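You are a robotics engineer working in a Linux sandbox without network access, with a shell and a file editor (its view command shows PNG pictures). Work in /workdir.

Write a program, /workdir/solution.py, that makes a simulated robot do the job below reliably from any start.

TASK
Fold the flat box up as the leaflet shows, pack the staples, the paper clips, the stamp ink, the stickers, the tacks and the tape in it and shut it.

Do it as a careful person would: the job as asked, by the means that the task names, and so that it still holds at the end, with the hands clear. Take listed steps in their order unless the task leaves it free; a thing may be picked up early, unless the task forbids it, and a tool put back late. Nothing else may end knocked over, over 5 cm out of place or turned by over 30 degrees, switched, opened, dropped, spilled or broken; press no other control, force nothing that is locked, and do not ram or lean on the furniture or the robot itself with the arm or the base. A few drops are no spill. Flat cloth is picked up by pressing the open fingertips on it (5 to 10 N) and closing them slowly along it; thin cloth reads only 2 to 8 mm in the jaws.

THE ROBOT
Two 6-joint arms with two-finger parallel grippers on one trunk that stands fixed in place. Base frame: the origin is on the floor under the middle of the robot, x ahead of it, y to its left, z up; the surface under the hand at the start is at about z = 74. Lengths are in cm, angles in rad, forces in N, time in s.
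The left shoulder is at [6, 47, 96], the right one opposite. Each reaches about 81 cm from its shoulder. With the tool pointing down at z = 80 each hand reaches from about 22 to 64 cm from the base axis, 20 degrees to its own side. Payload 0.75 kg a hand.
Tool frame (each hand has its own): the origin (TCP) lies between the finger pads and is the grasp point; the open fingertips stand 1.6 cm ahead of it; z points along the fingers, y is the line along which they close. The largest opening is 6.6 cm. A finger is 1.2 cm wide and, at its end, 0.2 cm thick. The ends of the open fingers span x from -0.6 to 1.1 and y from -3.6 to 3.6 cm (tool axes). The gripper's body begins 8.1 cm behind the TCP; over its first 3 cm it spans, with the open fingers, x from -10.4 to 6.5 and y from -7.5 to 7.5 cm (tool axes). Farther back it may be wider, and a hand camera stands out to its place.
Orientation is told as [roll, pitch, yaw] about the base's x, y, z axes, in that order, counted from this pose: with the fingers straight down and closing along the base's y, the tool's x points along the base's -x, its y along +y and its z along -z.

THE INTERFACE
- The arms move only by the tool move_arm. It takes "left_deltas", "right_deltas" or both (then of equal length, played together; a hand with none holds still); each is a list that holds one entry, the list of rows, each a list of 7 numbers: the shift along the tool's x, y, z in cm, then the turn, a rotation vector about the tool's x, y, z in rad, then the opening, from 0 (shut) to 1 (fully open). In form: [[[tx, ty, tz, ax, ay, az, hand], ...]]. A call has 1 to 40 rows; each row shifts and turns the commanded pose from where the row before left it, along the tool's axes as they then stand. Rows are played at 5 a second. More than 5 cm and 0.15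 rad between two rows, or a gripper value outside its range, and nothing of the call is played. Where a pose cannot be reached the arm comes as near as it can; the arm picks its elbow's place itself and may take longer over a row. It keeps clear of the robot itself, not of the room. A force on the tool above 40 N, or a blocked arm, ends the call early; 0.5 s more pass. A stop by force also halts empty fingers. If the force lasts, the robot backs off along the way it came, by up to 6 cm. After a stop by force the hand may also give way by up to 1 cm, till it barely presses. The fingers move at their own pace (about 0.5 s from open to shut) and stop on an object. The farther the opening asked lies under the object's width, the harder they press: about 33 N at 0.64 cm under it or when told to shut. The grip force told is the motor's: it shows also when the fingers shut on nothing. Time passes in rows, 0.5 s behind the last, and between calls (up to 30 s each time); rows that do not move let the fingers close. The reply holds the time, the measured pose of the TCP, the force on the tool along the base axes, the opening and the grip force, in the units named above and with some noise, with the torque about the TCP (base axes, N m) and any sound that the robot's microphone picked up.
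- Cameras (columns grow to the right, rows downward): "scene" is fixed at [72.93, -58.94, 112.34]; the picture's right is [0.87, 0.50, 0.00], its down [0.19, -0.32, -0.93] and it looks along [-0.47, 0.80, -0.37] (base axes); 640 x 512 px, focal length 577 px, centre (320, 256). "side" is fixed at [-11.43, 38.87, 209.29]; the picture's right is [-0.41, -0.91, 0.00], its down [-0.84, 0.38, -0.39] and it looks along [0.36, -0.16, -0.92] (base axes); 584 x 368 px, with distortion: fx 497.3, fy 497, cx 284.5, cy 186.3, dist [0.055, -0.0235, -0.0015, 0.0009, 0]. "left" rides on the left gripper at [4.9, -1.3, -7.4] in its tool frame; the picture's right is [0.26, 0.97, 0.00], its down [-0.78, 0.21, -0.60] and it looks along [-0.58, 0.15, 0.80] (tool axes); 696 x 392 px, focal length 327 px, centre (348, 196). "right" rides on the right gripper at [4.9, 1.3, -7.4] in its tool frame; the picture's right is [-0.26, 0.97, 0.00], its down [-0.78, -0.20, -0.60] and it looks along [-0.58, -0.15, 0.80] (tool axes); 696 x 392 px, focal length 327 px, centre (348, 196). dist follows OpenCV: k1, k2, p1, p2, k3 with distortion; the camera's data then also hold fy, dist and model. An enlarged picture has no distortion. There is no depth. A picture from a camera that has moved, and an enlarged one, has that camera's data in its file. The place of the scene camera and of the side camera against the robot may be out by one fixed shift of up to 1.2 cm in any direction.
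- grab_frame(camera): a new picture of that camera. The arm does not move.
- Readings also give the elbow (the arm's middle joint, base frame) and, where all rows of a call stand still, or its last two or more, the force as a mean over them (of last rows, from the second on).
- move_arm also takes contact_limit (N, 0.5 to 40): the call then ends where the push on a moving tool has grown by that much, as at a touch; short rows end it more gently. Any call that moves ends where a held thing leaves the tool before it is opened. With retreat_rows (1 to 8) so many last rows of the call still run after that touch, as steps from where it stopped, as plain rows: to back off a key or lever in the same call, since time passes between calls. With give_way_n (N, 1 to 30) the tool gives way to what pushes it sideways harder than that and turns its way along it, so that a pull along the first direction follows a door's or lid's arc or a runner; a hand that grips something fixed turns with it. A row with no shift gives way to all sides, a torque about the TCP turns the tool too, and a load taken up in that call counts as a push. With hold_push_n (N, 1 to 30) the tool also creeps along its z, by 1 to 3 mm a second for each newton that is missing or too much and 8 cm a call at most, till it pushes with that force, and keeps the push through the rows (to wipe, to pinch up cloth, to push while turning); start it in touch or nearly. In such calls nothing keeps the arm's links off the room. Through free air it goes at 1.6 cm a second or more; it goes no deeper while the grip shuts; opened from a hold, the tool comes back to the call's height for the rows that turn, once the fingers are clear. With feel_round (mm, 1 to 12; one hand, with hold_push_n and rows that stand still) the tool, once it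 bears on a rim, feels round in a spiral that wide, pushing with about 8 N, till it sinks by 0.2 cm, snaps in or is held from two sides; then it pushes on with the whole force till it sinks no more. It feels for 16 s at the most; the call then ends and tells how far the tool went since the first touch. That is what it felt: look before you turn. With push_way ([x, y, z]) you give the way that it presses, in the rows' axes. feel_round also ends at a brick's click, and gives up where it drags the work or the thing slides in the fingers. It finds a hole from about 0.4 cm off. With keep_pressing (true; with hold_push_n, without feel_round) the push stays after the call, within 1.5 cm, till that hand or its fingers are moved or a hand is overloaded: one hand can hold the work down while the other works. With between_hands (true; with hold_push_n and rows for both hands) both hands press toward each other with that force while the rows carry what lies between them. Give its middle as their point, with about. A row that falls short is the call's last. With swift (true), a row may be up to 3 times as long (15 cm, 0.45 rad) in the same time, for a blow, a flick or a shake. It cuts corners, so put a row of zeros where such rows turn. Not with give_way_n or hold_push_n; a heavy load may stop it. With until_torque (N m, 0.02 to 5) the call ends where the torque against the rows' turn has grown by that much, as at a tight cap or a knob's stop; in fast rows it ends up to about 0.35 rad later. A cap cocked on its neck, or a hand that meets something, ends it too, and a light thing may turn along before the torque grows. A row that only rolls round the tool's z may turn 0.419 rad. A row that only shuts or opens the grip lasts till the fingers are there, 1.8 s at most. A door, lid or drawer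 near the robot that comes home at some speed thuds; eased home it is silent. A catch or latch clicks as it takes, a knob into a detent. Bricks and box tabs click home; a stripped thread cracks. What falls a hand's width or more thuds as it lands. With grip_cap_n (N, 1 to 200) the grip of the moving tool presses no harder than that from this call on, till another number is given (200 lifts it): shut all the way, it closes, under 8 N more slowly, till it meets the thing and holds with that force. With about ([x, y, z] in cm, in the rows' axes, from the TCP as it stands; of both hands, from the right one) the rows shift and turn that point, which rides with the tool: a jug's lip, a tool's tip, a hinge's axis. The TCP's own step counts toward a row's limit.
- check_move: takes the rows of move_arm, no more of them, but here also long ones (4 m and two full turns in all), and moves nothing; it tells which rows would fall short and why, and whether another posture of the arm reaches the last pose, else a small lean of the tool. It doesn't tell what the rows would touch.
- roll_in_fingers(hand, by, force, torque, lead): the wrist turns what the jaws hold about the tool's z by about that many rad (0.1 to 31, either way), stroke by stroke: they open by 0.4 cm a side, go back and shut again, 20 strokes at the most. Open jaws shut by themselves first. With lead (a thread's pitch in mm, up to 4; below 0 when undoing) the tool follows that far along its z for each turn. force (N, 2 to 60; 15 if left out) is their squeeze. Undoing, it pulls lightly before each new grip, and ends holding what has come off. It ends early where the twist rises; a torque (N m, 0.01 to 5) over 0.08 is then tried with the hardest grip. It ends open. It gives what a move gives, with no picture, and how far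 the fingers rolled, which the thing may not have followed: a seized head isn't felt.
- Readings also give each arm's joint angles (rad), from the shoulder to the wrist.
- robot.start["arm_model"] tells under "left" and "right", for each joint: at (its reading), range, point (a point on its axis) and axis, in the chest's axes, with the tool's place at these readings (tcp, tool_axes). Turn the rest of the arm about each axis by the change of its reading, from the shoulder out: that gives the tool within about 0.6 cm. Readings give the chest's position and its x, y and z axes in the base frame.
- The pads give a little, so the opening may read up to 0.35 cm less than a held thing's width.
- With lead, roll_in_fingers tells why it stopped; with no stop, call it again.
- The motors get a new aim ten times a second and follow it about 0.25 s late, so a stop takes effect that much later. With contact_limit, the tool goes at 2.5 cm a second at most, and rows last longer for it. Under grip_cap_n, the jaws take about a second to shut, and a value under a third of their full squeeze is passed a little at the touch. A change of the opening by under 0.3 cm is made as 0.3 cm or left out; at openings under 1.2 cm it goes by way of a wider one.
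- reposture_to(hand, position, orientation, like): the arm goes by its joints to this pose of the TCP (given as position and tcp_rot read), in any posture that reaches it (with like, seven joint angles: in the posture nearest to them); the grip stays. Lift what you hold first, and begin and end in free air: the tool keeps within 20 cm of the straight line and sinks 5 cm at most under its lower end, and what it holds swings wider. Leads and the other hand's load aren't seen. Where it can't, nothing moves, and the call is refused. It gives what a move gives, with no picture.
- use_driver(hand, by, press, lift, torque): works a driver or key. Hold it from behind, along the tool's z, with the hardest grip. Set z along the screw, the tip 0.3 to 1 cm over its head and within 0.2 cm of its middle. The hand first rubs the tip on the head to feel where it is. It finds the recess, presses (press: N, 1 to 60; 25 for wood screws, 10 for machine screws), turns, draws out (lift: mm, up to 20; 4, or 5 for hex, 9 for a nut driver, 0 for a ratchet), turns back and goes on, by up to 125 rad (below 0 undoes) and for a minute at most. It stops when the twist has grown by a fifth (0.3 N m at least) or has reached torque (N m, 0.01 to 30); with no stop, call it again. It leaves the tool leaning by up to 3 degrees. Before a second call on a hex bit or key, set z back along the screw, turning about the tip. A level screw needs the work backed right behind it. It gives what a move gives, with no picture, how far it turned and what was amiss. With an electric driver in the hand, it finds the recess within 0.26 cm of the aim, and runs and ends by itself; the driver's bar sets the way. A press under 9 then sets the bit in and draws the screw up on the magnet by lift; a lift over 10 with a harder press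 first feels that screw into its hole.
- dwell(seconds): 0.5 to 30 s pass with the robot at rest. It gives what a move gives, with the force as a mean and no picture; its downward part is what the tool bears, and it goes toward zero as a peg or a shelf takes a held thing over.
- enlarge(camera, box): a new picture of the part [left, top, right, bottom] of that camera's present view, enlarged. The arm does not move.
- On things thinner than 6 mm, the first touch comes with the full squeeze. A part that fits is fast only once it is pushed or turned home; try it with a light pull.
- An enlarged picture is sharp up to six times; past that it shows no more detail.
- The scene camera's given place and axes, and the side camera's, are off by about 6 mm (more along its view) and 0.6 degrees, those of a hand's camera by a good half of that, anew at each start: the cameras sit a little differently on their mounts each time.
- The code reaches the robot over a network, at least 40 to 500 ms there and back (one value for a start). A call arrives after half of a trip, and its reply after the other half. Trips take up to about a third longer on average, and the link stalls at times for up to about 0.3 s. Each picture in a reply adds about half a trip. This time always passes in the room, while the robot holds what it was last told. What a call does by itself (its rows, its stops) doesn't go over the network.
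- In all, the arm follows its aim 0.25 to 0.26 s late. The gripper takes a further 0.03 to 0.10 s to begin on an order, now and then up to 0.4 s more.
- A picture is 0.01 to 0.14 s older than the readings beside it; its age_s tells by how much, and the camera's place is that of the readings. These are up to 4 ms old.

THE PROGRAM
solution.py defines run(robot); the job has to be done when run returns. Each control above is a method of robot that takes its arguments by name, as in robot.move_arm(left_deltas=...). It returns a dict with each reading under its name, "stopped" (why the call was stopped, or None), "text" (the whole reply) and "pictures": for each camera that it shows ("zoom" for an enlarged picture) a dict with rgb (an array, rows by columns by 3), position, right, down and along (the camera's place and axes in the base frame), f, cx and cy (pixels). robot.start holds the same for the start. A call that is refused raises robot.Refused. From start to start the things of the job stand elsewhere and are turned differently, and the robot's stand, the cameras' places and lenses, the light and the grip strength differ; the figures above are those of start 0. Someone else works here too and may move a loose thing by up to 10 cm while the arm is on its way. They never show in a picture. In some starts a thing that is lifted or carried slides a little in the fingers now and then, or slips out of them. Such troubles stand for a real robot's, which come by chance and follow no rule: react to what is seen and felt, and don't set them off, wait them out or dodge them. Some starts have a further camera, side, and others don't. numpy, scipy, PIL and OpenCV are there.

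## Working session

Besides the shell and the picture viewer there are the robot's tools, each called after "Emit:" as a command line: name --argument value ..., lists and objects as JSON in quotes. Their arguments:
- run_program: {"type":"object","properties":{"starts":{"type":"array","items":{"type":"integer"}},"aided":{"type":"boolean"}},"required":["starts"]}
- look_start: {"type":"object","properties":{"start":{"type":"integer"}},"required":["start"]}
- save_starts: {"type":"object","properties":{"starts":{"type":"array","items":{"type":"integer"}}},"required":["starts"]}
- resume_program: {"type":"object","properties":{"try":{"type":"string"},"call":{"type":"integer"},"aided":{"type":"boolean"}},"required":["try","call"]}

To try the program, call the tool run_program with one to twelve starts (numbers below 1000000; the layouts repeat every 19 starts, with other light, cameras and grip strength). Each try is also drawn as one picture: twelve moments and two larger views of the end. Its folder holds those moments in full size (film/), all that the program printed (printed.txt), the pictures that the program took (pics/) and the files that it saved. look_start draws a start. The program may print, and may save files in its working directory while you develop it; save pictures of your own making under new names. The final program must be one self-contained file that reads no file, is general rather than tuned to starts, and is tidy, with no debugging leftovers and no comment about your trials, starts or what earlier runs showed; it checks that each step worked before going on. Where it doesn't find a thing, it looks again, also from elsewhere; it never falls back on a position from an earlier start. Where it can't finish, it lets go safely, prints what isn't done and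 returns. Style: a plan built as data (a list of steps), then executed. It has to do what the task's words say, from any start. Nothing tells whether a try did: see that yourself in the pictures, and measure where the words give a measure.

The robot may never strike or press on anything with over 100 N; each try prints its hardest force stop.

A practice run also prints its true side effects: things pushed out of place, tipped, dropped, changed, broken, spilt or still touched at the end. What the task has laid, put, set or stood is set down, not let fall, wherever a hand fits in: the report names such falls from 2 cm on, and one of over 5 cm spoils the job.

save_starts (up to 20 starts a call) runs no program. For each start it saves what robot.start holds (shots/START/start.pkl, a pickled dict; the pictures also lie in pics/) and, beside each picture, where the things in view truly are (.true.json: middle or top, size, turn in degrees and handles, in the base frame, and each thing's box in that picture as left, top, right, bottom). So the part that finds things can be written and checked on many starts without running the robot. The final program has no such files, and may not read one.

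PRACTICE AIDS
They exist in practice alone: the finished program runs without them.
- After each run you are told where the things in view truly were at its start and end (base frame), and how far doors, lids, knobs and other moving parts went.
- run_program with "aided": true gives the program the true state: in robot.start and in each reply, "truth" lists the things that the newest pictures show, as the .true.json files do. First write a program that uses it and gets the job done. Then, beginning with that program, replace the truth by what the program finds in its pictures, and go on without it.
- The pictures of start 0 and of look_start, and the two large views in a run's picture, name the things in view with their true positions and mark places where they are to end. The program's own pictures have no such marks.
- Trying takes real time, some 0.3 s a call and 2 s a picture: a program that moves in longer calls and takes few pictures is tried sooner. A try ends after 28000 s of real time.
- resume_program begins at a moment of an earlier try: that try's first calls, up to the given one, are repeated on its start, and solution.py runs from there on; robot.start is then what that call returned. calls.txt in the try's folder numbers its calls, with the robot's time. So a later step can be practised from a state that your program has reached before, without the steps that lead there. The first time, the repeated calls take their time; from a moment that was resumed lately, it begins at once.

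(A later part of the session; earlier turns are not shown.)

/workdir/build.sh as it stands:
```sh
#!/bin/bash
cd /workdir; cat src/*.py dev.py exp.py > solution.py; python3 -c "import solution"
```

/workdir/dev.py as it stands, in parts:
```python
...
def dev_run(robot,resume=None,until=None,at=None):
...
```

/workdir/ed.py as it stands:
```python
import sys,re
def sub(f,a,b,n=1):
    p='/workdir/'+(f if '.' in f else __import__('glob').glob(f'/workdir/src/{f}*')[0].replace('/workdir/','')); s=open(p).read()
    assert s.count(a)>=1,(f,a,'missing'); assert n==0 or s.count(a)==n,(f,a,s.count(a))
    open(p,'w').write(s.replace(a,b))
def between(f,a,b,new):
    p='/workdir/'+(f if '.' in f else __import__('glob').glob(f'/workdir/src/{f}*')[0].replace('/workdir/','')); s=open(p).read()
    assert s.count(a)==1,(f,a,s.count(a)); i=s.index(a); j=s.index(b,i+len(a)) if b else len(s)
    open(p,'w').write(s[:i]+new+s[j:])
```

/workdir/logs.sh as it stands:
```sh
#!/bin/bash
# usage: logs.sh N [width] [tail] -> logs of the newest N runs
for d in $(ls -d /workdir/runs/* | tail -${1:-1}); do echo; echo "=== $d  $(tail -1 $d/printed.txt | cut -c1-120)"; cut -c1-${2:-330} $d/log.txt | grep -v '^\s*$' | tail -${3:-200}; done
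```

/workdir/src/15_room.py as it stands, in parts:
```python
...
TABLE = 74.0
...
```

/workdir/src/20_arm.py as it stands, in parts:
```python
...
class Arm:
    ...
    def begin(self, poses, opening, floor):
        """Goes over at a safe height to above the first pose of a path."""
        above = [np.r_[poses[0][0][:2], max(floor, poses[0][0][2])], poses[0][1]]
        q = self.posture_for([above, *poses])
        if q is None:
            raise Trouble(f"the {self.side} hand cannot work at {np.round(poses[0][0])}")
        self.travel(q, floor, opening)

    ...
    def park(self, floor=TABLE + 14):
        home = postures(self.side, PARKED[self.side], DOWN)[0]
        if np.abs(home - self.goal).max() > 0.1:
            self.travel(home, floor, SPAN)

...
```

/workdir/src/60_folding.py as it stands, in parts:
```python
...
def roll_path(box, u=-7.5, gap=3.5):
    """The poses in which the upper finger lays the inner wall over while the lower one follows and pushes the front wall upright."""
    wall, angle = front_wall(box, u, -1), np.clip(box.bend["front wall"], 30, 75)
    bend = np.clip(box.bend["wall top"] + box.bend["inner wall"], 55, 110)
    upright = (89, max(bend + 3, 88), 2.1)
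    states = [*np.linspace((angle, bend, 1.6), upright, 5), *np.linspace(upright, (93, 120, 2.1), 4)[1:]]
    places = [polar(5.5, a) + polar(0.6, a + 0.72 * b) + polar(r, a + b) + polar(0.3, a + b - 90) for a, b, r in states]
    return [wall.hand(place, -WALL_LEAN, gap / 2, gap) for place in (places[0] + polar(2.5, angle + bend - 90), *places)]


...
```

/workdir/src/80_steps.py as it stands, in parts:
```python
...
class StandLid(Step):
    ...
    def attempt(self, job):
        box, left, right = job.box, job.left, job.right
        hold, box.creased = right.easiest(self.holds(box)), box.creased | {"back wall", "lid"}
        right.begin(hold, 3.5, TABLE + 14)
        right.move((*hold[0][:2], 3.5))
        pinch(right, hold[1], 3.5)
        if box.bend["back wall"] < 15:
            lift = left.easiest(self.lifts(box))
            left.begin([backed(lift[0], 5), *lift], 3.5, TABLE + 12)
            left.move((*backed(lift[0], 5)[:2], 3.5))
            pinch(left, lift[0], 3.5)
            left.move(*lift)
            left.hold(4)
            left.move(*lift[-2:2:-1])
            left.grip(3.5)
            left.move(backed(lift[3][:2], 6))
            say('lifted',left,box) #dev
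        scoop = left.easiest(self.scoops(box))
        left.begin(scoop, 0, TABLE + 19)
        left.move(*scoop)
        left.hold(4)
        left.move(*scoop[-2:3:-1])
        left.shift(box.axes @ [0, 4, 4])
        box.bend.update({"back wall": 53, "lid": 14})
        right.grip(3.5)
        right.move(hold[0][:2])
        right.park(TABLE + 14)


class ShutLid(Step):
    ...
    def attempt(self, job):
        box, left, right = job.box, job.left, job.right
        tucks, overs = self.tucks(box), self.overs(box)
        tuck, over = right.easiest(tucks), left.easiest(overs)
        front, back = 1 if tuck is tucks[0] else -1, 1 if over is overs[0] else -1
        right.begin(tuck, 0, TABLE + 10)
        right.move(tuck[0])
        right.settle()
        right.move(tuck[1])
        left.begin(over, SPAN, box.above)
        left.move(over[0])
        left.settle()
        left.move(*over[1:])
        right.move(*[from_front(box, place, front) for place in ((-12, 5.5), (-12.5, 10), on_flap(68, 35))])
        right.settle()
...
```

Emit:
resume_program --try "105_start11" --call 354 --aided true

```text
start 11: the program ran to its end; ended at 793 s after 58 calls; force stops 0; side effects: none; picture: runs/111_start11/film.png
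truly, at the start (base frame, cm): flat box middle [42.7, 23.6, 74.1], turned -3.0 degrees; staples middle [33.3, -20.1, 75.3], turned -22.0 degrees; flat box inside top [42.7, 23.8, 74.3], turned -3.0 degrees; paper clips middle [41.3, -23.9, 75.4], turned -29.0 degrees; stamp ink middle [36.6, -13.1, 75.7], turned -23.0 degrees; stickers middle [44.6, -16.8, 75.3], turned -27.0 degrees; tacks middle [39.9, -6.0, 75.4], turned -20.0 degrees; tape middle [47.9, -9.7, 75.3], turned -28.0 degrees; grey goods tray middle [40.6, -14.9, 74.6], turned -25.0 degrees; flat box left front ear middle [29.3, 13.0, 74.1], turned to -0.0 degrees (shut 90.0, open 0.0); flat box inner wall middle [41.8, 6.4, 74.1], turned to -0.0 degrees (shut 90.0, open 0.0); flat box wall top middle [41.9, 9.3, 74.1], turned to -0.0 degrees (shut 90.0, open 0.0); flat box front wall middle [42.1, 12.3, 74.1], turned to -0.0 degrees (shut 90.0, open 0.0); flat box left side middle [29.9, 24.3, 74.1], turned to 0.0 degrees (shut 90.0, open 0.0); flat box right front ear middle [54.9, 11.7, 74.1], turned to -0.0 degrees (shut 90.0, open 0.0); flat box left back ear middle [30.5, 35.5, 74.1], turned to 0.0 degrees (shut 90.0, open 0.0)
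truly, at the end (base frame, cm): flat box middle [39.4, 21.2, 74.2], turned -1.0 degrees; staples middle [33.3, -20.1, 75.3], turned -22.0 degrees; flat box inside top [39.4, 21.4, 74.3], turned -1.0 degrees; paper clips middle [41.3, -23.9, 75.4], turned -29.0 degrees; stamp ink middle [36.6, -13.1, 75.7], turned -23.0 degrees; stickers middle [44.6, -16.8, 75.3], turned -27.0 degrees; tacks middle [39.9, -6.0, 75.4], turned -20.0 degrees; tape middle [47.9, -9.7, 75.3], turned -28.0 degrees; flat box wall top middle [39.3, 12.9, 79.5], turned to 80.0 degrees (shut 90.0, open 0.0); flat box inner wall middle [39.3, 13.3, 77.0], turned to 99.1 degrees (shut 90.0, open 0.0); flat box front wall middle [39.3, 12.6, 76.8], turned to 89.6 degrees (shut 90.0, open 0.0); flat box left side middle [29.3, 21.4, 76.8], turned to 89.5 degrees (shut 90.0, open 0.0); flat box right front ear middle [46.6, 12.8, 76.8], turned to 89.6 degrees (shut 90.0, open 0.0); flat box left back ear middle [32.3, 30.0, 76.8], turned to 84.0 degrees (shut 90.0, open 0.0); flat box right side middle [49.6, 21.1, 76.8], turned to 89.5 degrees (shut 90.0, open 0.0); flat box right back ear middle [46.8, 29.8, 76.8], turned to 84.5 degrees (shut 90.0, open 0.0)
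truly, parts that move: flat box left front ear turns from 90 (shut) to 0 (open) degrees: -0 at the start, -0 to 90 on the way, 89.6 at the end; flat box inner wall turns from 90 (shut) to 0 (open) degrees: -0 at the start, -0 to 109.3 on the way, 99.1 at the end; flat box wall top turns from 90 (shut) to 0 (open) degrees: -0 at the start, -0 to 97.2 on the way, 80 at the end; flat box front wall turns from 90 (shut) to 0 (open) degrees: -0 at the start, -0 to 90.5 on the way, 89.6 at the end; flat box left side turns from 90 (shut) to 0 (open) degrees: 0 at the start, 0 to 90 on the way, 89.5 at the end; flat box right front ear turns from 90 (shut) to 0 (open) degrees: -0 at the start, -0 to 90 on the way, 89.6 at the end; flat box left back ear turns from 90 (shut) to 0 (open) degrees: 0 at the start, 0 to 84.3 on the way, 84 at the end; flat box right side turns from 90 (shut) to 0 (open) degrees: 88.2 at the start, 88.2 to 90 on the way, 89.5 at the end
```

```bash
cd /workdir && ./logs.sh 1 300 45
```

```text
=== /workdir/runs/111_start11  
 @354 .
#356 roll inner wall/0 36.7,23.2,-7 FW=38(37) WT=42(53) IW=29(16) 
  slide [36.74 23.16 -6.64] -> [40. 20. -1.] margin -2.4 -> 2.6
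.
#367 roll inner wall/0 39.9,20.1,-1 FW=37(37) WT=42(53) IW=30(16) 
   i[-0.2  0.1 -0.1] -14.3,4.6 F=-2,0 o=3.5  LFE=86 LBE=84 WT=53 IW=16 RBE=85 FW=37 LS=89 
   i[-0.5  0.2 -0.3] -12.8,5.5 F=-4,0 o=3.5  FW=47 
   i[-0.8  0.3 -0.4] -11.0,5.8 F=-4,0 o=3.5  WT=58 IW=21 FW=60 
   i[-0.9  0.2 -0.5] -9.1,5.7 F=-4,2 o=3.5  WT=65 FW=69 
   i[-1.   0.3 -0.6] -7.5,5.2 F=-7,4 o=3.5  LFE=89 IW=24 FW=87 
   i[-1.1  0.3 -0.6] -7.3,4.6 F=-10,6 o=3.4  WT=71 FW=90 IW=27 
   i[-1.3  0.3 -1. ] -7.2,4.5 F=-15,11 o=3.5   
   i[-1.3  0.2 -0.9] -7.0,3.4 F=-6,5 o=3.4  WT=91 FW=87 IW=36 
   over -6.9,3.2 F=-2,4 o=3.4   
   beside -7.3,4.8 F=-4,-0 o=3.3  RFE=90 RS=90 
   i[-0.1 -0.1 -0.3] -7.2,3.7 F=1,2 o=3.3   
   i[-0.3  0.  -0.5] -7.4,2.7 F=1,7 o=3.1  IW=47 WT=97 
   i[-0.5  0.1 -0.7] -7.6,1.0 F=-2,6 o=3.1  IW=58 
   i[-0.6  0.2 -0.8] -7.5,0.9 F=-3,4 o=3.1   
   pinched -8.4,1.0 F=-3,3 o=1.7 db=-0.3,-0.5,0 IW=93 WT=77 
   low -8.4,0.9 F=-2,-0 o=0.8 db=-0.5,-0.2,0 IW=104 <<#406 heard: click, click>> 
   lean -8.5,1.8 F=-1,9 o=1.0 db=-0.5,-0.2,3 FW=90 IW=100 WT=80 .
#412 roll inner wall/1 39.1,21.1,-1 err=0.2,0.3,-0.0 FW=87(90) WT=93(80) IW=95(99)  @412 
#412 click inner wall's/0 39.1,21.1,-1 err=0.2,0.3,-0.0  @412 
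```

```bash
cd /workdir && cat > e_.py <<'EOF'
from ed import *
sub('60','(93, 120, 2.1)','(93, 116, 2.1)')
sub('80','''        right.begin(hold, 3.5, TABLE + 14)
''','''        left.park(box.above)
        right.begin(hold, 3.5, TABLE + 14)
''')
sub('80','''        right.begin(tuck, 0, TABLE + 10)
''','''        left.park(box.above)
        right.begin(tuck, 0, TABLE + 10)
''')
EOF
python3 e_.py && cat > exp.py <<'EOF'
def run(robot):
    dev_run(robot, resume=("111_start11",412), at="raise the left lid wing")
EOF
./build.sh; cat src/70_goods.py; python3 tmp/sim.py 11 | cut -c1-900
```

```text
# ---------------------------------------------------------------- the goods

# Length, width and height; the span of hues; the place in the box.
GOODS = {
    "staples": ((5.0, 2.8, 1.8), (115, 170), (5.6, -2.9)),
    "paper clips": ((5.4, 3.6, 2.0), (205, 236), (-5.4, -2.5)),
    "stamp ink": ((5.6, 2.6, 2.6), (245, 285), (0.0, 3.3)),
    "stickers": ((4.0, 4.0, 1.8), (42, 60), (5.8, 2.6)),
    "tacks": ((4.2, 3.2, 2.0), (-20, 14), (-5.9, 3.0)),
    "tape": ((4.2, 4.2, 1.8), (33, 42), (0.2, -2.2)),
}


class Good:
    """One of the goods as it was seen: the middle of its foot, its yaw, and its size as it lies."""

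    def __init__(self, name, place, yaw, size):
        self.name, self.place, self.yaw, self.size = name, np.array(place, float), yaw, np.array(size)

    def corners(self):
        turns = np.arange(0, 360, 22.5)
        plan = np.c_[cos(turns), sin(turns)] if self.name == "tape" else np.array([(1, 1), (-1, 1), (-1, -1), (1, -1)])
        return self.place + np.array([(*corner, z) for corner in plan / 2 for z in (0, 1)]) * self.size @ rot(Z, self.yaw).T

    def clearance(self, points):
        local = np.abs((points - self.place) @ rot(Z, self.yaw)) - self.size * [0.5, 0.5, 1]
        return local.max(-1)

    def inside(self, box):
        """Whether it lies in the box, clear of where the lid's wings and flap will come."""
        return bool(np.all(np.abs((self.corners() - box.origin) @ box.axes) < [9.4, 7.6, 5.0]))


def floor_at(room, box, point):
    local = (point - box.origin) @ box.axes
    return TABLE + (TRAY_FLOOR if room.off_tray(point) < 0 else CARD if abs(local[0]) < 10 and -9 < local[1] < 31 else 0)


def spot_good(room, box, view, name):
    """One of the goods as a picture shows it and how well its shape fits; None where it does not show."""
    size, (low, high), _ = GOODS[name]
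    hue, strength, value = cv2.split(cv2.cvtColor(view.colour, cv2.COLOR_RGB2HSV))
    hue, slack = (hue + 40) % 360 - 40, 5 * (30 < low < 60)
    painted = np.uint8((hue > low - slack) & (hue < high + slack) & (strength > 0.3) & (value > 0.22))
    if slack:
        painted &= (cv2.dilate(view.cover(box.panels()), np.ones((7, 7), np.uint8)) == 0) | (view.warmth > 0.24)
    painted = cv2.morphologyEx(painted, cv2.MORPH_OPEN, np.ones((2, 2), np.uint8))
    reach = int(0.7 * view.focal / (view.point[2] - TABLE)) * 2 + 1
    count, labels = cv2.connectedComponents(cv2.dilate(painted, cv2.getStructuringElement(cv2.MORPH_ELLIPSE, (reach, reach))))
    found = []
    for label in range(1, count):
        rows, columns = np.nonzero((labels == label) & (painted > 0))
        outline = cv2.convexHull(np.int32(np.c_[columns, rows]))
        ground = view.on_plane(outline[:, 0], TABLE + 1.4)
        middle = (ground.min(0) + ground.max(0)) / 2
        if 6 < cv2.contourArea(np.float32(ground[:, :2])) < 60 and room.support(middle) > -10 and low < np.median(hue[rows, columns]) < high:
            found.append(fit_good(view, name, size, outline, [*middle[:2], floor_at(room, box, middle)]))
    return max(found, key=lambda item: item[1], default=None)


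def fit_good(view, name, size, outline, place):
    """Lays a thing's shape over an outline in a picture: upright if that fits, else on the face that fits best."""
    outline = np.float32(outline)

    def overlap(pose, lying):
        shape = cv2.convexHull(np.float32(view.project(Good(name, [*pose[:2], place[2]], pose[2], lying).corners())))
        common = cv2.intersectConvexConvex(shape, outline)[0]
        return common / (cv2.contourArea(shape) + cv2.contourArea(outline) - common)

    faces = [size] if name == "tape" else [size, (size[0], size[2], size[1]), (size[1], size[2], size[0])]
    fits = [(*climb(lambda pose: overlap(pose, lying), [*place[:2], yaw], [0.5, 0.5, 15], 0.1), lying)
            for lying in faces for yaw in (0, 45, 90, 135)]
    pose, fit, lying = max(fits, key=lambda item: item[1] + 0.06 * (item[2] is size))
    return Good(name, [*pose[:2], place[2]], pose[2], lying), fit


def grasp(place, yaw, lean, opening):
    """The pose that holds a thing standing at a place, leaning along it."""
    axes = rot(Z, yaw) @ rot(Y, lean) @ DOWN
    return (*by_tip(place + Z * (0.5 + 0.7 * abs(sin(lean))) + 0.4 * abs(sin(lean)) * axes[:, 2] * [1, 1, 0], axes), opening)


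def takings(rig, arm, good, others, leans, turns=(0, 180)):
    """The ways in which an arm can take a thing, the best first: (worth, pose, turn, lean, width)."""
    found = []
    for turn, lean in product(range(0, 360, 45) if good.name == "tape" else turns, leans):
        width = good.size[1 if turn % 180 == 0 else 0]
        for spare in (2.4, 1.4):
            pose = grasp(good.place, good.yaw + turn, lean, min(width + spare, SPAN))
            hand = hull(pose)
            free = min([other.clearance(hand).min() for other in others] + [rig.room.clearance(hand, False).min(), 1])
            reach = leeway(arm.side, *pose[:2])
            if free > -0.3 and reach > 0 and arm.posture_for([backed(pose, 6), pose]) is not None:
                found.append((min(reach, 3) + 4 * free + spare - abs(lean) / 12 - width + good.size[1] - arm.effort([pose]) / 2, pose, turn, lean, width))
    return sorted(found, key=lambda item: -item[0])


def free_slot(box, good, others):
    """The place in the box nearest to a thing's own at which it and the fingers are clear of what is in there."""
    wanted, half = np.array(GOODS[good.name][2]), good.size[:2] / 2
    around = np.array(list(product((-1, -0.5, 0, 0.5, 1), repeat=2)))
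    outline = np.r_[np.c_[around * (half + 0.1), np.ones(25)], [(0, k * (half[1] + 0.9), 1) for k in (1, -1)]]
    slots = [slot for slot in wanted + np.array(list(product(np.arange(-12, 12.1, 0.5), np.arange(-7, 7.1, 0.5))))
             if np.all(np.abs(slot - [0, 0.2]) + half < [8.4, 5.2])]
    slots.sort(key=lambda slot: np.linalg.norm(slot - wanted))
    return box.at(*next((slot for slot in slots if all(other.clearance(box.at(outline + [*slot, 0])).min() > 0 for other in others)), wanted), CARD)


def packing(rig, box, good, others):
    """The poses in which the left hand takes a thing and sets it in the box, and its width; None if it is out of reach."""
    slot = free_slot(box, good, others)
    square = good.size[0] == good.size[1]
    for worth, pose, _, lean, width in takings(rig, rig.left, good, others, (0, 10, -10, 20, -20), range(0, 360, 90 if square else 180)):
        putting = rig.left.easiest([[grasp(slot, box.yaw + turn, lean, width)] for turn in (0, 180)])
        if rig.left.posture_for([backed(putting[0], 9), *putting]) is not None:
            return pose, putting[0], width
    return None


def handing(rig, box, good, others):
    """The poses in which the right hand brings a thing within the left one's reach, and its width."""
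    room = rig.room
    spots = np.array([(x, y, TABLE) for x in np.arange(20, 50, 1.5) for y in np.arange(-16, 26, 1.5)])
    off = room.off_tray(spots)
    spots[off < 0, 2] += TRAY_FLOOR
    edges = box.edges()[0]
    free = np.minimum.reduce([np.abs(off) - 3.6, room.support(spots) - 1, np.linalg.norm(spots[:, None, :2] - edges[:, :2], axis=2).min(1) - 7,
                              np.abs((spots - box.origin) @ box.axes)[:, :2].max(1) - 15, *[other.clearance(spots) - 4 for other in others]])
    spots, free = spots[free > 0], free[free > 0]

    def margin(side, yaw, lean):
        pose = grasp(np.zeros(3), yaw, lean, SPAN)
        return np.minimum(leeway(side, spots + pose[0], pose[1]), room.clearance(spots[:, None] + hull(pose), False).min(1))

    found = []
    for worth, pose, turn, lean, width in takings(rig, rig.right, good, others, (0, 15, -15, 30, -30, 45, -45), (0, 90, 180, 270)):
        for yaw in range(0, 360, 45):
            left = np.max([margin("left", yaw - turn + k, tilt) - abs(tilt) / 15 for k in (0, 180) for tilt in (0, 20, -20)], 0)
            least = np.minimum(left, margin("right", yaw, lean))
            score = worth + 2 * np.minimum(least, 3) + np.minimum(free, 1.5) - 20 * (least < 0.3)
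            if len(spots):
                found.append((score.max(), pose, grasp(spots[score.argmax()], yaw, lean, width), width))
    for _, pose, putting, width in sorted(found, key=lambda item: -item[0]):
        if rig.right.posture_for([backed(putting, 6), putting]) is not None:
            return pose, putting, width
    raise Trouble("neither hand can bring the thing to the box")


def take(arm, pose, width):
    arm.move(pose, step=1.5)
    arm.grip(0, grip_cap_n=20)
    if abs(arm.reading("opening") + 0.1 - width) > 0.45:
        arm.grip(pose[2])
        raise Trouble("the thing is not between the fingers as it was seen")
    arm.carrying = True
    arm.rise(pose[0][2] + 3)


def put(arm, pose, width, floor):
    arm.begin([pose], None, floor)
    arm.move((pose[0] + Z, pose[1]))
    if arm.reading("opening") < width - 0.8:
        raise Trouble("the thing has slipped out of the fingers")
    arm.settle()
    arm.move(pose[:2], step=0.4)
    arm.carrying = False
    arm.grip(width + 0.9)
    arm.move(backed(pose[:2], 4))


11: done t=1098 cpu=19 
   feel how high the box lies: touches 6 
   turn in the right front ear: [43. 24. -3.] -> [38. 26. -4.] m0.3 -> 3.4 
   raise the front wall: [38. 26. -4.] -> [38. 22. -7.] m0.3 -> 2.7 
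   roll the inner wall over the ears: [38. 22. -7.] -> [40. 20. -1.] m-1.5 -> 2.6 stapl:r[30  0] stapl:l[46 16] paper:r[30  0] paper:l[35 16] stamp:r[30  0] stamp:l[40 22] stick:r[30  0] stick:l[46 21] tacks:l[34 22] tape:r[31  0] tape:l[40 16]
   worst {}
```

Emit:
resume_program --try "111_start11" --call 412 --aided true

```text
start 11: the program ran to its end; ended at 1108 s after 159 calls; force stops 0; side effects: none; picture: runs/112_start11/film.png
truly, at the start (base frame, cm): flat box middle [42.7, 23.6, 74.1], turned -3.0 degrees; staples middle [33.3, -20.1, 75.3], turned -22.0 degrees; flat box inside top [42.7, 23.8, 74.3], turned -3.0 degrees; paper clips middle [41.3, -23.9, 75.4], turned -29.0 degrees; stamp ink middle [36.6, -13.1, 75.7], turned -23.0 degrees; stickers middle [44.6, -16.8, 75.3], turned -27.0 degrees; tacks middle [39.9, -6.0, 75.4], turned -20.0 degrees; tape middle [47.9, -9.7, 75.3], turned -28.0 degrees; grey goods tray middle [40.6, -14.9, 74.6], turned -25.0 degrees; flat box left front ear middle [29.3, 13.0, 74.1], turned to -0.0 degrees (shut 90.0, open 0.0); flat box inner wall middle [41.8, 6.4, 74.1], turned to -0.0 degrees (shut 90.0, open 0.0); flat box wall top middle [41.9, 9.3, 74.1], turned to -0.0 degrees (shut 90.0, open 0.0); flat box front wall middle [42.1, 12.3, 74.1], turned to -0.0 degrees (shut 90.0, open 0.0); flat box left side middle [29.9, 24.3, 74.1], turned to 0.0 degrees (shut 90.0, open 0.0); flat box right front ear middle [54.9, 11.7, 74.1], turned to -0.0 degrees (shut 90.0, open 0.0); flat box left back ear middle [30.5, 35.5, 74.1], turned to 0.0 degrees (shut 90.0, open 0.0)
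truly, at the end (base frame, cm): flat box middle [46.3, 19.2, 74.1], turned -10.0 degrees; staples middle [33.3, -20.1, 75.3], turned -22.0 degrees; flat box inside top [46.3, 19.4, 74.3], turned -10.0 degrees; paper clips middle [41.3, -23.9, 75.4], turned -29.0 degrees; stamp ink middle [36.6, -13.1, 75.7], turned -23.0 degrees; stickers middle [44.6, -16.8, 75.3], turned -27.0 degrees; tacks middle [39.9, -6.0, 75.4], turned -20.0 degrees; tape middle [47.9, -9.7, 75.3], turned -28.0 degrees; flat box left lid wing middle [39.8, 43.3, 75.9], turned to 60.5 degrees (shut 90.0, open 0.0); flat box left back ear middle [40.7, 29.0, 76.8], turned to 83.9 degrees (shut 90.0, open 0.0); flat box left side middle [36.3, 21.1, 76.8], turned to 89.4 degrees (shut 90.0, open 0.0); grey goods tray middle [40.6, -14.9, 74.6], turned -25.0 degrees; flat box lid middle [50.3, 41.0, 74.2], turned to -0.0 degrees (shut 90.0, open 0.0); flat box back wall middle [48.3, 30.4, 74.2], turned to 0.0 degrees (shut 90.0, open 0.0); flat box lid flap middle [52.2, 51.2, 74.2], turned to 0.3 degrees (shut 90.0, open 0.0); flat box right back ear middle [55.0, 26.4, 76.8], turned to 84.3 degrees (shut 90.0, open 0.0)
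truly, parts that move: flat box left front ear turns from 90 (shut) to 0 (open) degrees: -0 at the start, -0 to 90 on the way, 89.6 at the end; flat box inner wall turns from 90 (shut) to 0 (open) degrees: -0 at the start, -0 to 109.3 on the way, 99.1 at the end; flat box wall top turns from 90 (shut) to 0 (open) degrees: -0 at the start, -0 to 97.2 on the way, 80.1 at the end; flat box front wall turns from 90 (shut) to 0 (open) degrees: -0 at the start, -0 to 90.5 on the way, 89.6 at the end; flat box left side turns from 90 (shut) to 0 (open) degrees: 0 at the start, 0 to 90 on the way, 89.4 at the end; flat box right front ear turns from 90 (shut) to 0 (open) degrees: -0 at the start, -0 to 90 on the way, 89.6 at the end; flat box left back ear turns from 90 (shut) to 0 (open) degrees: 0 at the start, 0 to 84.3 on the way, 83.9 at the end; flat box right side turns from 90 (shut) to 0 (open) degrees: 88.2 at the start, 88.2 to 90 on the way, 89.4 at the end
```

```bash
cd /workdir && ./logs.sh 1 300 90
```

```text
=== /workdir/runs/112_start11  
 @412 ..
#416 left lid wing/0 39.3,21.0,-1 err=0.4,0.1,-0.1 LW=0(0) 10 15 | dz -0.0 12 o=5.7 F=15 a=0 h=0.4 | shut o=4.7 F=11 a=0 h=0.2 1 5 17 | tilt None o=3.2 F=16 a=0 h=0.2
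..
#433 left lid wing/1 39.8,20.9,-3 err=0.3,0.1,-0.2 LW=1 15 | dz -0.0 8 o=5.7 F=15 a=0 h=0.3 | shut o=4.8 F=14 a=0 h=0.2 0 7 16 | tilt None o=3.2 F=16 a=0 h=0.0
..
#449 left lid wing/2 41.0,20.7,-4 err=0.3,0.1,0.0 LW=1(-0) 16 | dz 0.0 8 o=6.0 F=16 a=0 h=0.3 | shut o=5.0 F=14 a=0 h=0.1 1 1 15 | tilt None o=3.3 F=14 a=1 h=0.3
..
#467 left lid wing/3 41.4,20.4,-6 err=0.3,0.1,-0.1 LW=0(1) 20 | dz -0.0 8 o=5.8 F=20 a=1 h=0.3 | shut o=4.7 F=12 a=1 h=0.3 1 6 14 | tilt None o=3.1 F=13 a=0 h=0.2
..
#482 left lid wing/4 41.8,20.3,-8 err=0.3,0.1,-0.1 LW=0(0) 18 | dz 0.0 8 o=5.9 F=18 a=0 h=0.3 | shut o=4.7 F=12 a=0 h=0.3 0 11 17 | tilt None o=3.2 F=16 a=0 h=0.2
..
#498 left lid wing/5 42.7,19.9,-10 err=0.3,0.0,-0.2 LW=0(-0) 18 | dz -0.0 8 o=5.9 F=18 a=0 h=0.3 | shut o=5.0 F=15 a=0 h=0.2 1 6 15 | tilt None o=3.2 F=15 a=0 h=-0.6
..
#515 left lid wing/6 44.8,19.7,-10 err=0.4,-0.1,0.3 LW=0(0) 17 | dz 0.0 8 o=5.7 F=17 a=0 h=0.4 | shut o=4.9 F=11 a=0 h=0.3 1 8 17 | tilt None o=3.3 F=16 a=0 h=-0.4
..
#532 left lid wing/7 46.1,19.3,-10 LW=0(0) 17 | dz 0.0 8 o=5.8 F=17 a=0 h=0.2 | shut o=5.0 F=13 a=0 h=0.2 11 17 18 | tilt 54 o=4.5 F=18 a=58 h=0.3
...
#552 left lid wing/8 46.2,19.2,-10 err=0.4,-0.1,-0.0 LW=26(30) 20 | dz 0.1 8 o=6.4 F=20 a=26 h=0.9 | shut o=6.4 F=20 a=26 h=0.8 9 6 7 | tilt 111 o=3.0 F=10 a=109 h=0.7
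..
#570 left lid wing/9 46.0,19.0,-11 LW=57(60) 
FAILED raise the left lid wing it did not come about
t 1107.7
```

```bash
cd /workdir && ls -d src_bak*; grep -n "push\|PIN" src_bak5/60_folding.py | head -20; grep -h "dz " runs/09[4-9]*/log.txt runs/10[0-2]*/log.txt | cut -c1-250 | tail -42
```

```text
src_bak1
src_bak2
src_bak3
src_bak4
src_bak5
3:PIN_FORCE = 16  # Pressed much harder, a leaning finger sinks into the card and sticks in it.
60:            if arm.reading("contact_force")[2] > PIN_FORCE - 4:
66:        """Moves through poses, a few at a time, and keeps the push of the pinning finger as it should be."""
68:            self.force += 0.6 * np.clip(PIN_FORCE - arm.reading("contact_force")[2], -14, 14)
69:            arm.push = (-Z * self.force - self.box.axes @ self.out * inward, self.sense * across)
97:        arm.push, eased = Arm.push, min(gap + 1.0, SPAN)
99:    arm.push = Arm.push
132:    arm.push = Arm.push
163:    arm.push = (-Z * force, 0.0)
175:PINCH = ((2.9, 3.7), (2.3, 2.7), (1.5, 1.8), (0.9, 0.9))
221:    """The poses in which one finger of a leaning hand pushes the front wall upright, the other one rolls the inner wall, and they leave."""
231:    spans = [(-1.6, 3.0, 8.0), (-1.6, 3.0, 4.8), *[(-0.15, inner, z) for inner, z in PINCH]]
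#111 right side/0 41.8,35.8,-2 RS=0(0) | dz 0.2 o=6.6 F=9 a=0 h=-0.1 | shut o=5.4 F=7 a=0 h=-0.3 | tilt 50 o=5.1 F=32 a=50 h=-0.5
#131 right side/1 40.4,35.8,-2 RS=23(24) | dz 0.2 o=6.4 F=10 a=23 h=-0.5 | shut o=5.8 F=9 a=25 h=-0.2 | tilt 102 o=3.7 F=15 a=94 h=-1.1
#148 right side/2 37.3,35.9,-4 RS=49(51) | dz 0.1 o=6.5 F=12 a=51 h=-0.2 | over 154 o=1.6 F=21 a=150 h=-0.7 | held o=1.3 F=20 a=157 h=-0.8 | back o=5.2 F=15 a=91 h=-0.8
#176 left side/0 42.7,37.0,-2 err=0.3,0.0,0.1 LS=0(0) | dz -0.1 o=6.5 F=36 a=0 h=0.3 | shut o=5.5 F=24 a=0 h=0.3 | tilt 51 o=5.2 F=30 a=54 h=0.4
#194 left side/1 42.7,37.0,-2 LS=27(27) | dz -0.0 o=6.4 F=27 a=27 h=0.1 | shut o=6.1 F=22 a=27 h=0.3 | tilt 101 o=3.5 F=15 a=101 h=0.3
#207 left side/2 44.3,37.0,-1 LS=53(55) | dz -0.1 o=6.5 F=37 a=55 h=0.4 | over 154 o=1.6 F=32 a=149 h=0.5 | held o=1.3 F=29 a=156 h=0.5 | back o=5.2 F=14 a=90 h=0.2
#284 inner wall/0 43.4,36.1,-5 err=0.3,0.2,0.2 IW=0(0) | dz 0.0 o=6.5 F=18 a=0 h=0.2 | shut o=6.1 F=17 a=0 h=0.2 | tilt 58 o=5.5 F=27 a=44 h=0.0
#86 right side/0 29.1,28.3,-19 RS=0(0) | dz 0.1 o=6.5 F=16 a=0 h=-0.2 | shut o=6.0 F=15 a=0 h=-0.2 | tilt 55 o=5.3 F=27 a=52 h=-0.5
#111 right side/1 27.9,28.6,-19 RS=25(26) | dz 0.1 o=6.5 F=12 a=26 h=-0.2 | shut o=4.2 F=8 a=30 h=0.1 | tilt 87 o=3.9 F=28 a=86 h=-0.3
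#134 right side/2 25.9,29.0,-18 RS=44(47) | dz 0.1 o=6.6 F=12 a=47 h=-0.0 | over 154 o=1.6 F=30 a=149 h=-0.2 | held o=1.2 F=22 a=156 h=-0.2 | back o=5.3 F=8 a=91 h=-0.2
#151 right lid wing/0 25.5,29.4,-18 RW=0(0) | dz 0.1 o=5.7 F=16 a=0 h=-0.1 | shut o=5.4 F=14 a=0 h=-0.2 | tilt 58 o=4.7 F=31 a=56 h=0.1
#168 right lid wing/1 24.2,29.8,-17 err=0.2,-0.3,0.7 RW=26(28) | dz 0.1 o=6.5 F=17 a=28 h=-0.1 | shut o=5.7 F=9 a=29 h=0.3 | tilt 115 o=2.8 F=7 a=113 h=-0.0
#183 right lid wing/2 22.5,30.0,-12 RW=60(63) | dz 0.0 o=6.6 F=17 a=63 h=0.0 | over 164 o=1.7 F=11 a=164 h=-0.1 | held o=1.7 F=12 a=164 h=-0.1 | back o=5.0 F=15 a=97 h=-0.2
#248 left side/2 39.0,49.0,-11 LS=0 | dz 0.5 o=6.6 F=-1 a=0 h=0.2 ..
#263 left side/3 38.9,49.0,-11 LS=0(0) | dz 0.7 o=6.6 F=-1 a=0 h=0.1 ..
#278 left side/4 39.0,49.0,-11 LS=0(0) | dz 0.7 o=6.6 F=-1 a=0 h=0.1 ..
#112 right side/0 42.5,30.8,-14 err=0.4,0.3,-0.0 RS=0(0) | dz 0.1 o=6.5 F=18 a=0 h=-0.3 | shut o=6.3 F=17 a=0 h=-0.5 | tilt 58 o=5.5 F=31 a=57 h=-0.8
#137 right side/1 45.1,16.1,36 err=0.5,0.2,0.5 RS=27(29) | dz -0.0 o=6.6 F=20 a=29 h=-0.8 | shut o=6.1 F=20 a=29 h=-0.5 | tilt 104 o=3.5 F=21 a=105 h=-0.5
#154 right side/2 43.4,15.1,35 err=0.7,0.2,0.6 RS=54(55) | dz 0.0 o=6.6 F=20 a=55 h=-0.5 | over 154 o=1.8 F=25 a=151 h=-0.4 | held o=1.4 F=24 a=158 h=-0.4 | back o=5.2 F=16 a=91 h=-0.4
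#170 left side/0 43.0,14.9,34 err=0.6,0.0,0.1 LS=0 | dz 0.1 o=6.6 F=26 a=0 h=0.5 | shut o=5.8 F=25 a=0 h=0.5 | tilt 53 o=5.0 F=28 a=51 h=0.1
#189 left side/1 43.6,15.5,34 err=0.5,0.0,0.3 LS=27(25) | dz 0.0 o=6.6 F=22 a=24 h=0.5 | shut o=6.5 F=23 a=24 h=0.5 | tilt 108 o=3.5 F=20 a=107 h=0.5
#206 left side/2 45.8,16.9,36 err=0.7,0.2,0.4 LS=56(59) | dz -0.0 o=6.6 F=26 a=59 h=0.8 <<#212 stopped in row 13 (left hand): the held thing left the tool>> | over 154 o=1.9 F=25 a=141 h=0.8 STOP | held o=1.7 F=23 a=147 h=0.8 STOP | back o=5.4 F=3 a=
#222 left side/3 46.6,17.5,37 err=0.8,0.1,0.3 LS=83(86) | dz 0.0 o=6.6 F=19 a=86 h=0.6 | over 159 o=3.2 F=21 a=148 h=0.6 | held o=3.1 F=17 a=155 h=0.6 | back o=6.2 F=10 a=96 h=0.5
#322 inner wall/0 44.3,38.4,-1 err=0.5,0.2,0.2 IW=0(-0) | dz 0.1 o=6.6 F=19 a=0 h=0.2 | shut o=6.0 F=19 a=0 h=0.2 | tilt 57 o=5.4 F=29 a=43 h=-0.0
#95 right side/0 36.7,30.4,18 RS=0(0) | dz 0.0 o=6.5 F=18 a=0 h=0.2 | shut o=6.3 F=18 a=0 h=0.0 | tilt None o=4.1 F=23 a=5 h=-0.1
#112 right side/1 36.2,30.5,18 RS=3(5) | dz 0.1 o=6.5 F=16 a=5 h=-0.0 | shut o=5.8 F=16 a=5 h=0.0 | tilt 53 o=5.0 F=28 a=56 h=-0.7
#126 right side/2 35.3,30.2,18 RS=26(28) | dz 0.0 o=6.5 F=22 a=27 h=-0.1 | shut o=6.3 F=23 a=27 h=0.1 | tilt 107 o=3.6 F=15 a=106 h=-0.1
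#143 right side/3 31.9,29.5,17 RS=56(59) | dz 0.0 o=6.6 F=17 a=59 h=-0.0 <<#152 stopped in row 17 (left hand): the held thing left the tool>> | over 154 o=1.8 F=15 a=140 h=-0.6 STOP | held o=1.7 F=19 a=141 h=-0.9 STOP | back o=5.3 F=10 a=83 h=-1.3 ST
#162 right side/4 29.8,29.2,15 RS=80(83) | dz 0.0 o=6.5 F=20 a=83 h=0.2 | over 159 o=2.9 F=22 a=144 h=-0.6 | held o=2.9 F=16 a=148 h=-0.6 | back o=6.1 F=17 a=88 h=-0.6
#186 left side/0 42.0,44.3,-2 LS=0(0) | dz -0.1 o=6.5 F=31 a=0 h=0.0 | shut o=5.5 F=20 a=0 h=0.2 | tilt 51 o=5.2 F=31 a=54 h=0.3
#203 left side/1 37.5,64.1,45 LS=21(22) | dz -0.1 o=6.5 F=32 a=23 h=0.0 | shut o=5.6 F=22 a=23 h=0.3 | tilt 90 o=3.8 F=24 a=91 h=0.3
```

```bash
cd /workdir && sed -n '/def straddle/,/^def ear_path/p' runs/099_start11/solution.py | head -90
```

```text
    def straddle(self, arm, angle, doubt):
        """Comes down astride the flap and pins its parent; a raised flap is first drawn in by its edge. Tells where the pin is."""
        reach, height = self.edge(angle)
        wide = SPAN if angle else min(SPAN, reach + 1.3)
        beside = reach - 0.1 * height if angle else reach + (wide - reach) * 0.4
        if angle:
            arm.move(*[self.hand((reach + doubt + 0.3, z), -2, -SPAN / 2, SPAN) for z in (height + 1, 1.0)], grip_cap_n=200)
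            self.hinge -= self.out * doubt
        pin = np.array([beside - wide, CARD])
        arm.move(self.hand(pin + [0, 0.8], -2, wide / 2, wide), step=1.5 if angle else 2.5, grip_cap_n=200)
        arm.settle()
        for force in (7, PIN_FORCE, PIN_FORCE):
            arm.push = (-Z * force, self.sense * wide / 4)
            arm.move(self.hand(pin, -2.3, wide / 2), step=0.3)
            self.hinge += Z * (self.finger(arm, 1)[1] - CARD)
            if force == PIN_FORCE < arm.reading("contact_force")[2] + 5:
                break
        log(tell(f'dz {self.hinge[2]:.1f}', arm, self), end=' ')
        return pin


def lever(arm, flap, angle, doubt, lean=49):
    """One finger holds the parent panel down while the other levers the flap up by its edge; tells how far, or None."""
    pin = flap.straddle(arm, angle, doubt)
    reach, height = flap.edge(angle)
    least = reach - 1.2
    arm.grip(least, grip_cap_n=8 if angle else 10)
    gap, reached = arm.reading("opening"), None
    if gap > least + 0.5:
        flap.hinge += flap.out * (flap.finger(arm, -1)[0] - reach + 0.1 * height + 0.1)
        log(tell('shut', arm, flap), end=' ')
        pin[0] = flap.finger(arm, 1)[0]
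        arm.push = (-Z * (PIN_FORCE + 3) - flap.box.axes @ flap.out * (0 if angle else 7), flap.sense * gap / 2)
        shares = np.r_[0, np.linspace(0, 1, 15)[1:] ** 1.3]
        arm.move(*[flap.hand(pin, share * (lean + 2.5) - 2.5, gap / 2 - 0.3 * share) for share in shares], turn=0.147)
        arm.hold(2.5)
        gap, moved = arm.reading("opening"), flap.finger(arm, 1)[0] - pin[0]
        if not angle:
            flap.hinge += flap.out * moved
        else:
            pin[0] += moved
        if gap > least + 0.3 or angle:
            reached = lean + np.degrees(np.arccos(np.clip((gap + 0.5 + pin[0] * cos(lean)) / flap.width, 0, 0.9)) if angle else np.arcsin(-pin[0] * sin(lean) / flap.width))
        log(tell(f'tilt {reached and round(reached)}', arm, flap))
        arm.push, eased = Arm.push, min(gap + 1.0, SPAN)
        arm.move(flap.hand(pin, lean, gap / 2, gap), flap.hand(pin + [-0.3, 0.4], lean, eased / 2, eased), turn=0.147, grip_cap_n=200)
    arm.push = Arm.push
    arm.move(flap.hand(pin + [1.0, 2.5], 20 if reached else 0, SPAN / 2, SPAN), turn=0.147, grip_cap_n=200)
    return reached


def fold(arm, flap, angle, doubt, to, hold=6):
    """One finger holds the parent panel down while the other folds a raised flap over and lets it come back; tells how far."""
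    pin, height = flap.straddle(arm, angle, doubt), flap.edge(angle)[1]

    def between(a):
        edge, face = flap.edge(a) - pin, flap.edge(a, 1.6) - pin
        early = np.degrees(np.arctan2(edge[1], edge[0]) - np.arcsin(min(height * (1 - (a - angle) / 150) / np.linalg.norm(edge), 1)))
        lean = np.clip(np.degrees(np.arctan2(face[1], face[0])), 0, 50)
        lean = np.clip(early, 0, lean) if a < 115 else lean
        across, up = np.array([cos(lean), sin(lean)]), np.array([-sin(lean), cos(lean)])
        points = np.array([flap.edge(a, short) - pin for short in np.linspace(0, flap.width, 40)])
        points = points[points @ up > -0.05]
        gap = min(np.max(points @ across - 0.1 * points @ up) - 0.2, SPAN)
        return flap.hand(pin, lean, gap / 2, gap), edge @ across

    arc = []
    for a in np.linspace(angle, to, int((to - angle) / 9) + 2)[1:]:
        pose, room = between(a)
        if room < 0.35:
            break
        arc.append(pose)
        reached = a
    arm.push = (-Z * (PIN_FORCE + 3), flap.sense * 2.0)
    arm.move(*arc, turn=0.147, step=1.0)
    log(tell(f'over {reached:.0f}', arm, flap), end=' ')
    arm.hold(hold)
    log(tell('held', arm, flap), end=' ')
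    arm.push = (-Z * 14, flap.sense * 2.0)
    arm.move(*[between(a)[0] for a in np.linspace(reached, rest_after(reached) - 8, 6)[1:]], turn=0.147, step=1.0)
    log(tell('back', arm, flap))
    arm.push = Arm.push
    arm.move(flap.hand((flap.edge(rest_after(reached))[0] - 0.8, 3), 5, 0, SPAN), flap.hand((0, 7), 0), turn=0.147)
    return reached


def ear_path(box, s, t, sense, to=154):
```

```bash
cd /workdir && grep -n "^PIN_FORCE" runs/099_start11/solution.py; grep -h "right side/0\|left side/0\|wall/0\|wing/0" runs/09[0-9]*/log.txt | grep tilt | sed 's/err=[^ ]* //' | cut -c1-170
```

```text
1011:PIN_FORCE = 20
#90 right side/0 41.0,33.5,-6 RS=1(0) | press 16 o=6.5 F=20 a=0 h=-0.0 | shut o=5.8 F=20 a=0 h=0.0 | tilt 54 o=5.0 F=26 a=50 h=-0.5
#147 left side/0 42.5,35.2,-6 LS=0(0) | press 3 o=6.5 F=30 a=0 h=-0.0 | shut o=5.9 F=23 a=0 h=0.0 | tilt None o=4.1 F=6 a=0 h=-0.5
#58 right side/0 43.9,41.5,15 RS=0(0) | press 14 o=6.6 F=22 a=0 h=0.0 | shut o=6.0 F=23 a=0 h=0.0 | tilt 55 o=4.9 F=25 a=53 h=-0.5
#102 left side/0 42.8,41.2,15 LS=0 RBE=36(-41) | press 3 o=6.5 F=33 a=0 h=-0.3 | shut o=5.9 F=29 a=0 h=-0.2 | tilt None o=4.3 F=7 a=2 h=-0.5
#333 inner wall/0 41.1,50.9,9 IW=0(0) | press 13 o=6.6 F=24 a=0 h=0.4 | shut o=6.2 F=27 a=0 h=-0.0 | tilt 59 o=5.2 F=20 a=41 h=-0.6
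#46 right side/0 28.9,28.6,-19 RS=0(0) | press 15 o=6.5 F=22 a=0 h=0.1 | shut o=6.1 F=22 a=0 h=0.1 | tilt 56 o=5.3 F=27 a=54 h=-0.1
#107 left side/0 40.0,48.9,-6 LS=6(0) <<#112 stopped in row 1 (left hand): the force on the tool passed its limit at 40 N >> | press 10 o=6.5 F=35 a=0 h=-0.2 STOP <<#114 
#342 inner wall/0 34.8,49.2,-8 IW=0(-0) | press 15 o=6.6 F=22 a=0 h=0.0 | shut o=5.7 F=25 a=0 h=0.1 | tilt 54 o=5.1 F=26 a=49 h=-0.1
#111 right side/0 41.8,35.8,-2 RS=0(0) | dz 0.2 o=6.6 F=9 a=0 h=-0.1 | shut o=5.4 F=7 a=0 h=-0.3 | tilt 50 o=5.1 F=32 a=50 h=-0.5
#176 left side/0 42.7,37.0,-2 LS=0(0) | dz -0.1 o=6.5 F=36 a=0 h=0.3 | shut o=5.5 F=24 a=0 h=0.3 | tilt 51 o=5.2 F=30 a=54 h=0.4
#284 inner wall/0 43.4,36.1,-5 IW=0(0) | dz 0.0 o=6.5 F=18 a=0 h=0.2 | shut o=6.1 F=17 a=0 h=0.2 | tilt 58 o=5.5 F=27 a=44 h=0.0
#86 right side/0 29.1,28.3,-19 RS=0(0) | dz 0.1 o=6.5 F=16 a=0 h=-0.2 | shut o=6.0 F=15 a=0 h=-0.2 | tilt 55 o=5.3 F=27 a=52 h=-0.5
#151 right lid wing/0 25.5,29.4,-18 RW=0(0) | dz 0.1 o=5.7 F=16 a=0 h=-0.1 | shut o=5.4 F=14 a=0 h=-0.2 | tilt 58 o=4.7 F=31 a=56 h=0.1
#112 right side/0 42.5,30.8,-14 RS=0(0) | dz 0.1 o=6.5 F=18 a=0 h=-0.3 | shut o=6.3 F=17 a=0 h=-0.5 | tilt 58 o=5.5 F=31 a=57 h=-0.8
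#170 left side/0 43.0,14.9,34 LS=0 | dz 0.1 o=6.6 F=26 a=0 h=0.5 | shut o=5.8 F=25 a=0 h=0.5 | tilt 53 o=5.0 F=28 a=51 h=0.1
#322 inner wall/0 44.3,38.4,-1 IW=0(-0) | dz 0.1 o=6.6 F=19 a=0 h=0.2 | shut o=6.0 F=19 a=0 h=0.2 | tilt 57 o=5.4 F=29 a=43 h=-0.0
#95 right side/0 36.7,30.4,18 RS=0(0) | dz 0.0 o=6.5 F=18 a=0 h=0.2 | shut o=6.3 F=18 a=0 h=0.0 | tilt None o=4.1 F=23 a=5 h=-0.1
#186 left side/0 42.0,44.3,-2 LS=0(0) | dz -0.1 o=6.5 F=31 a=0 h=0.0 | shut o=5.5 F=20 a=0 h=0.2 | tilt 51 o=5.2 F=31 a=54 h=0.3
```

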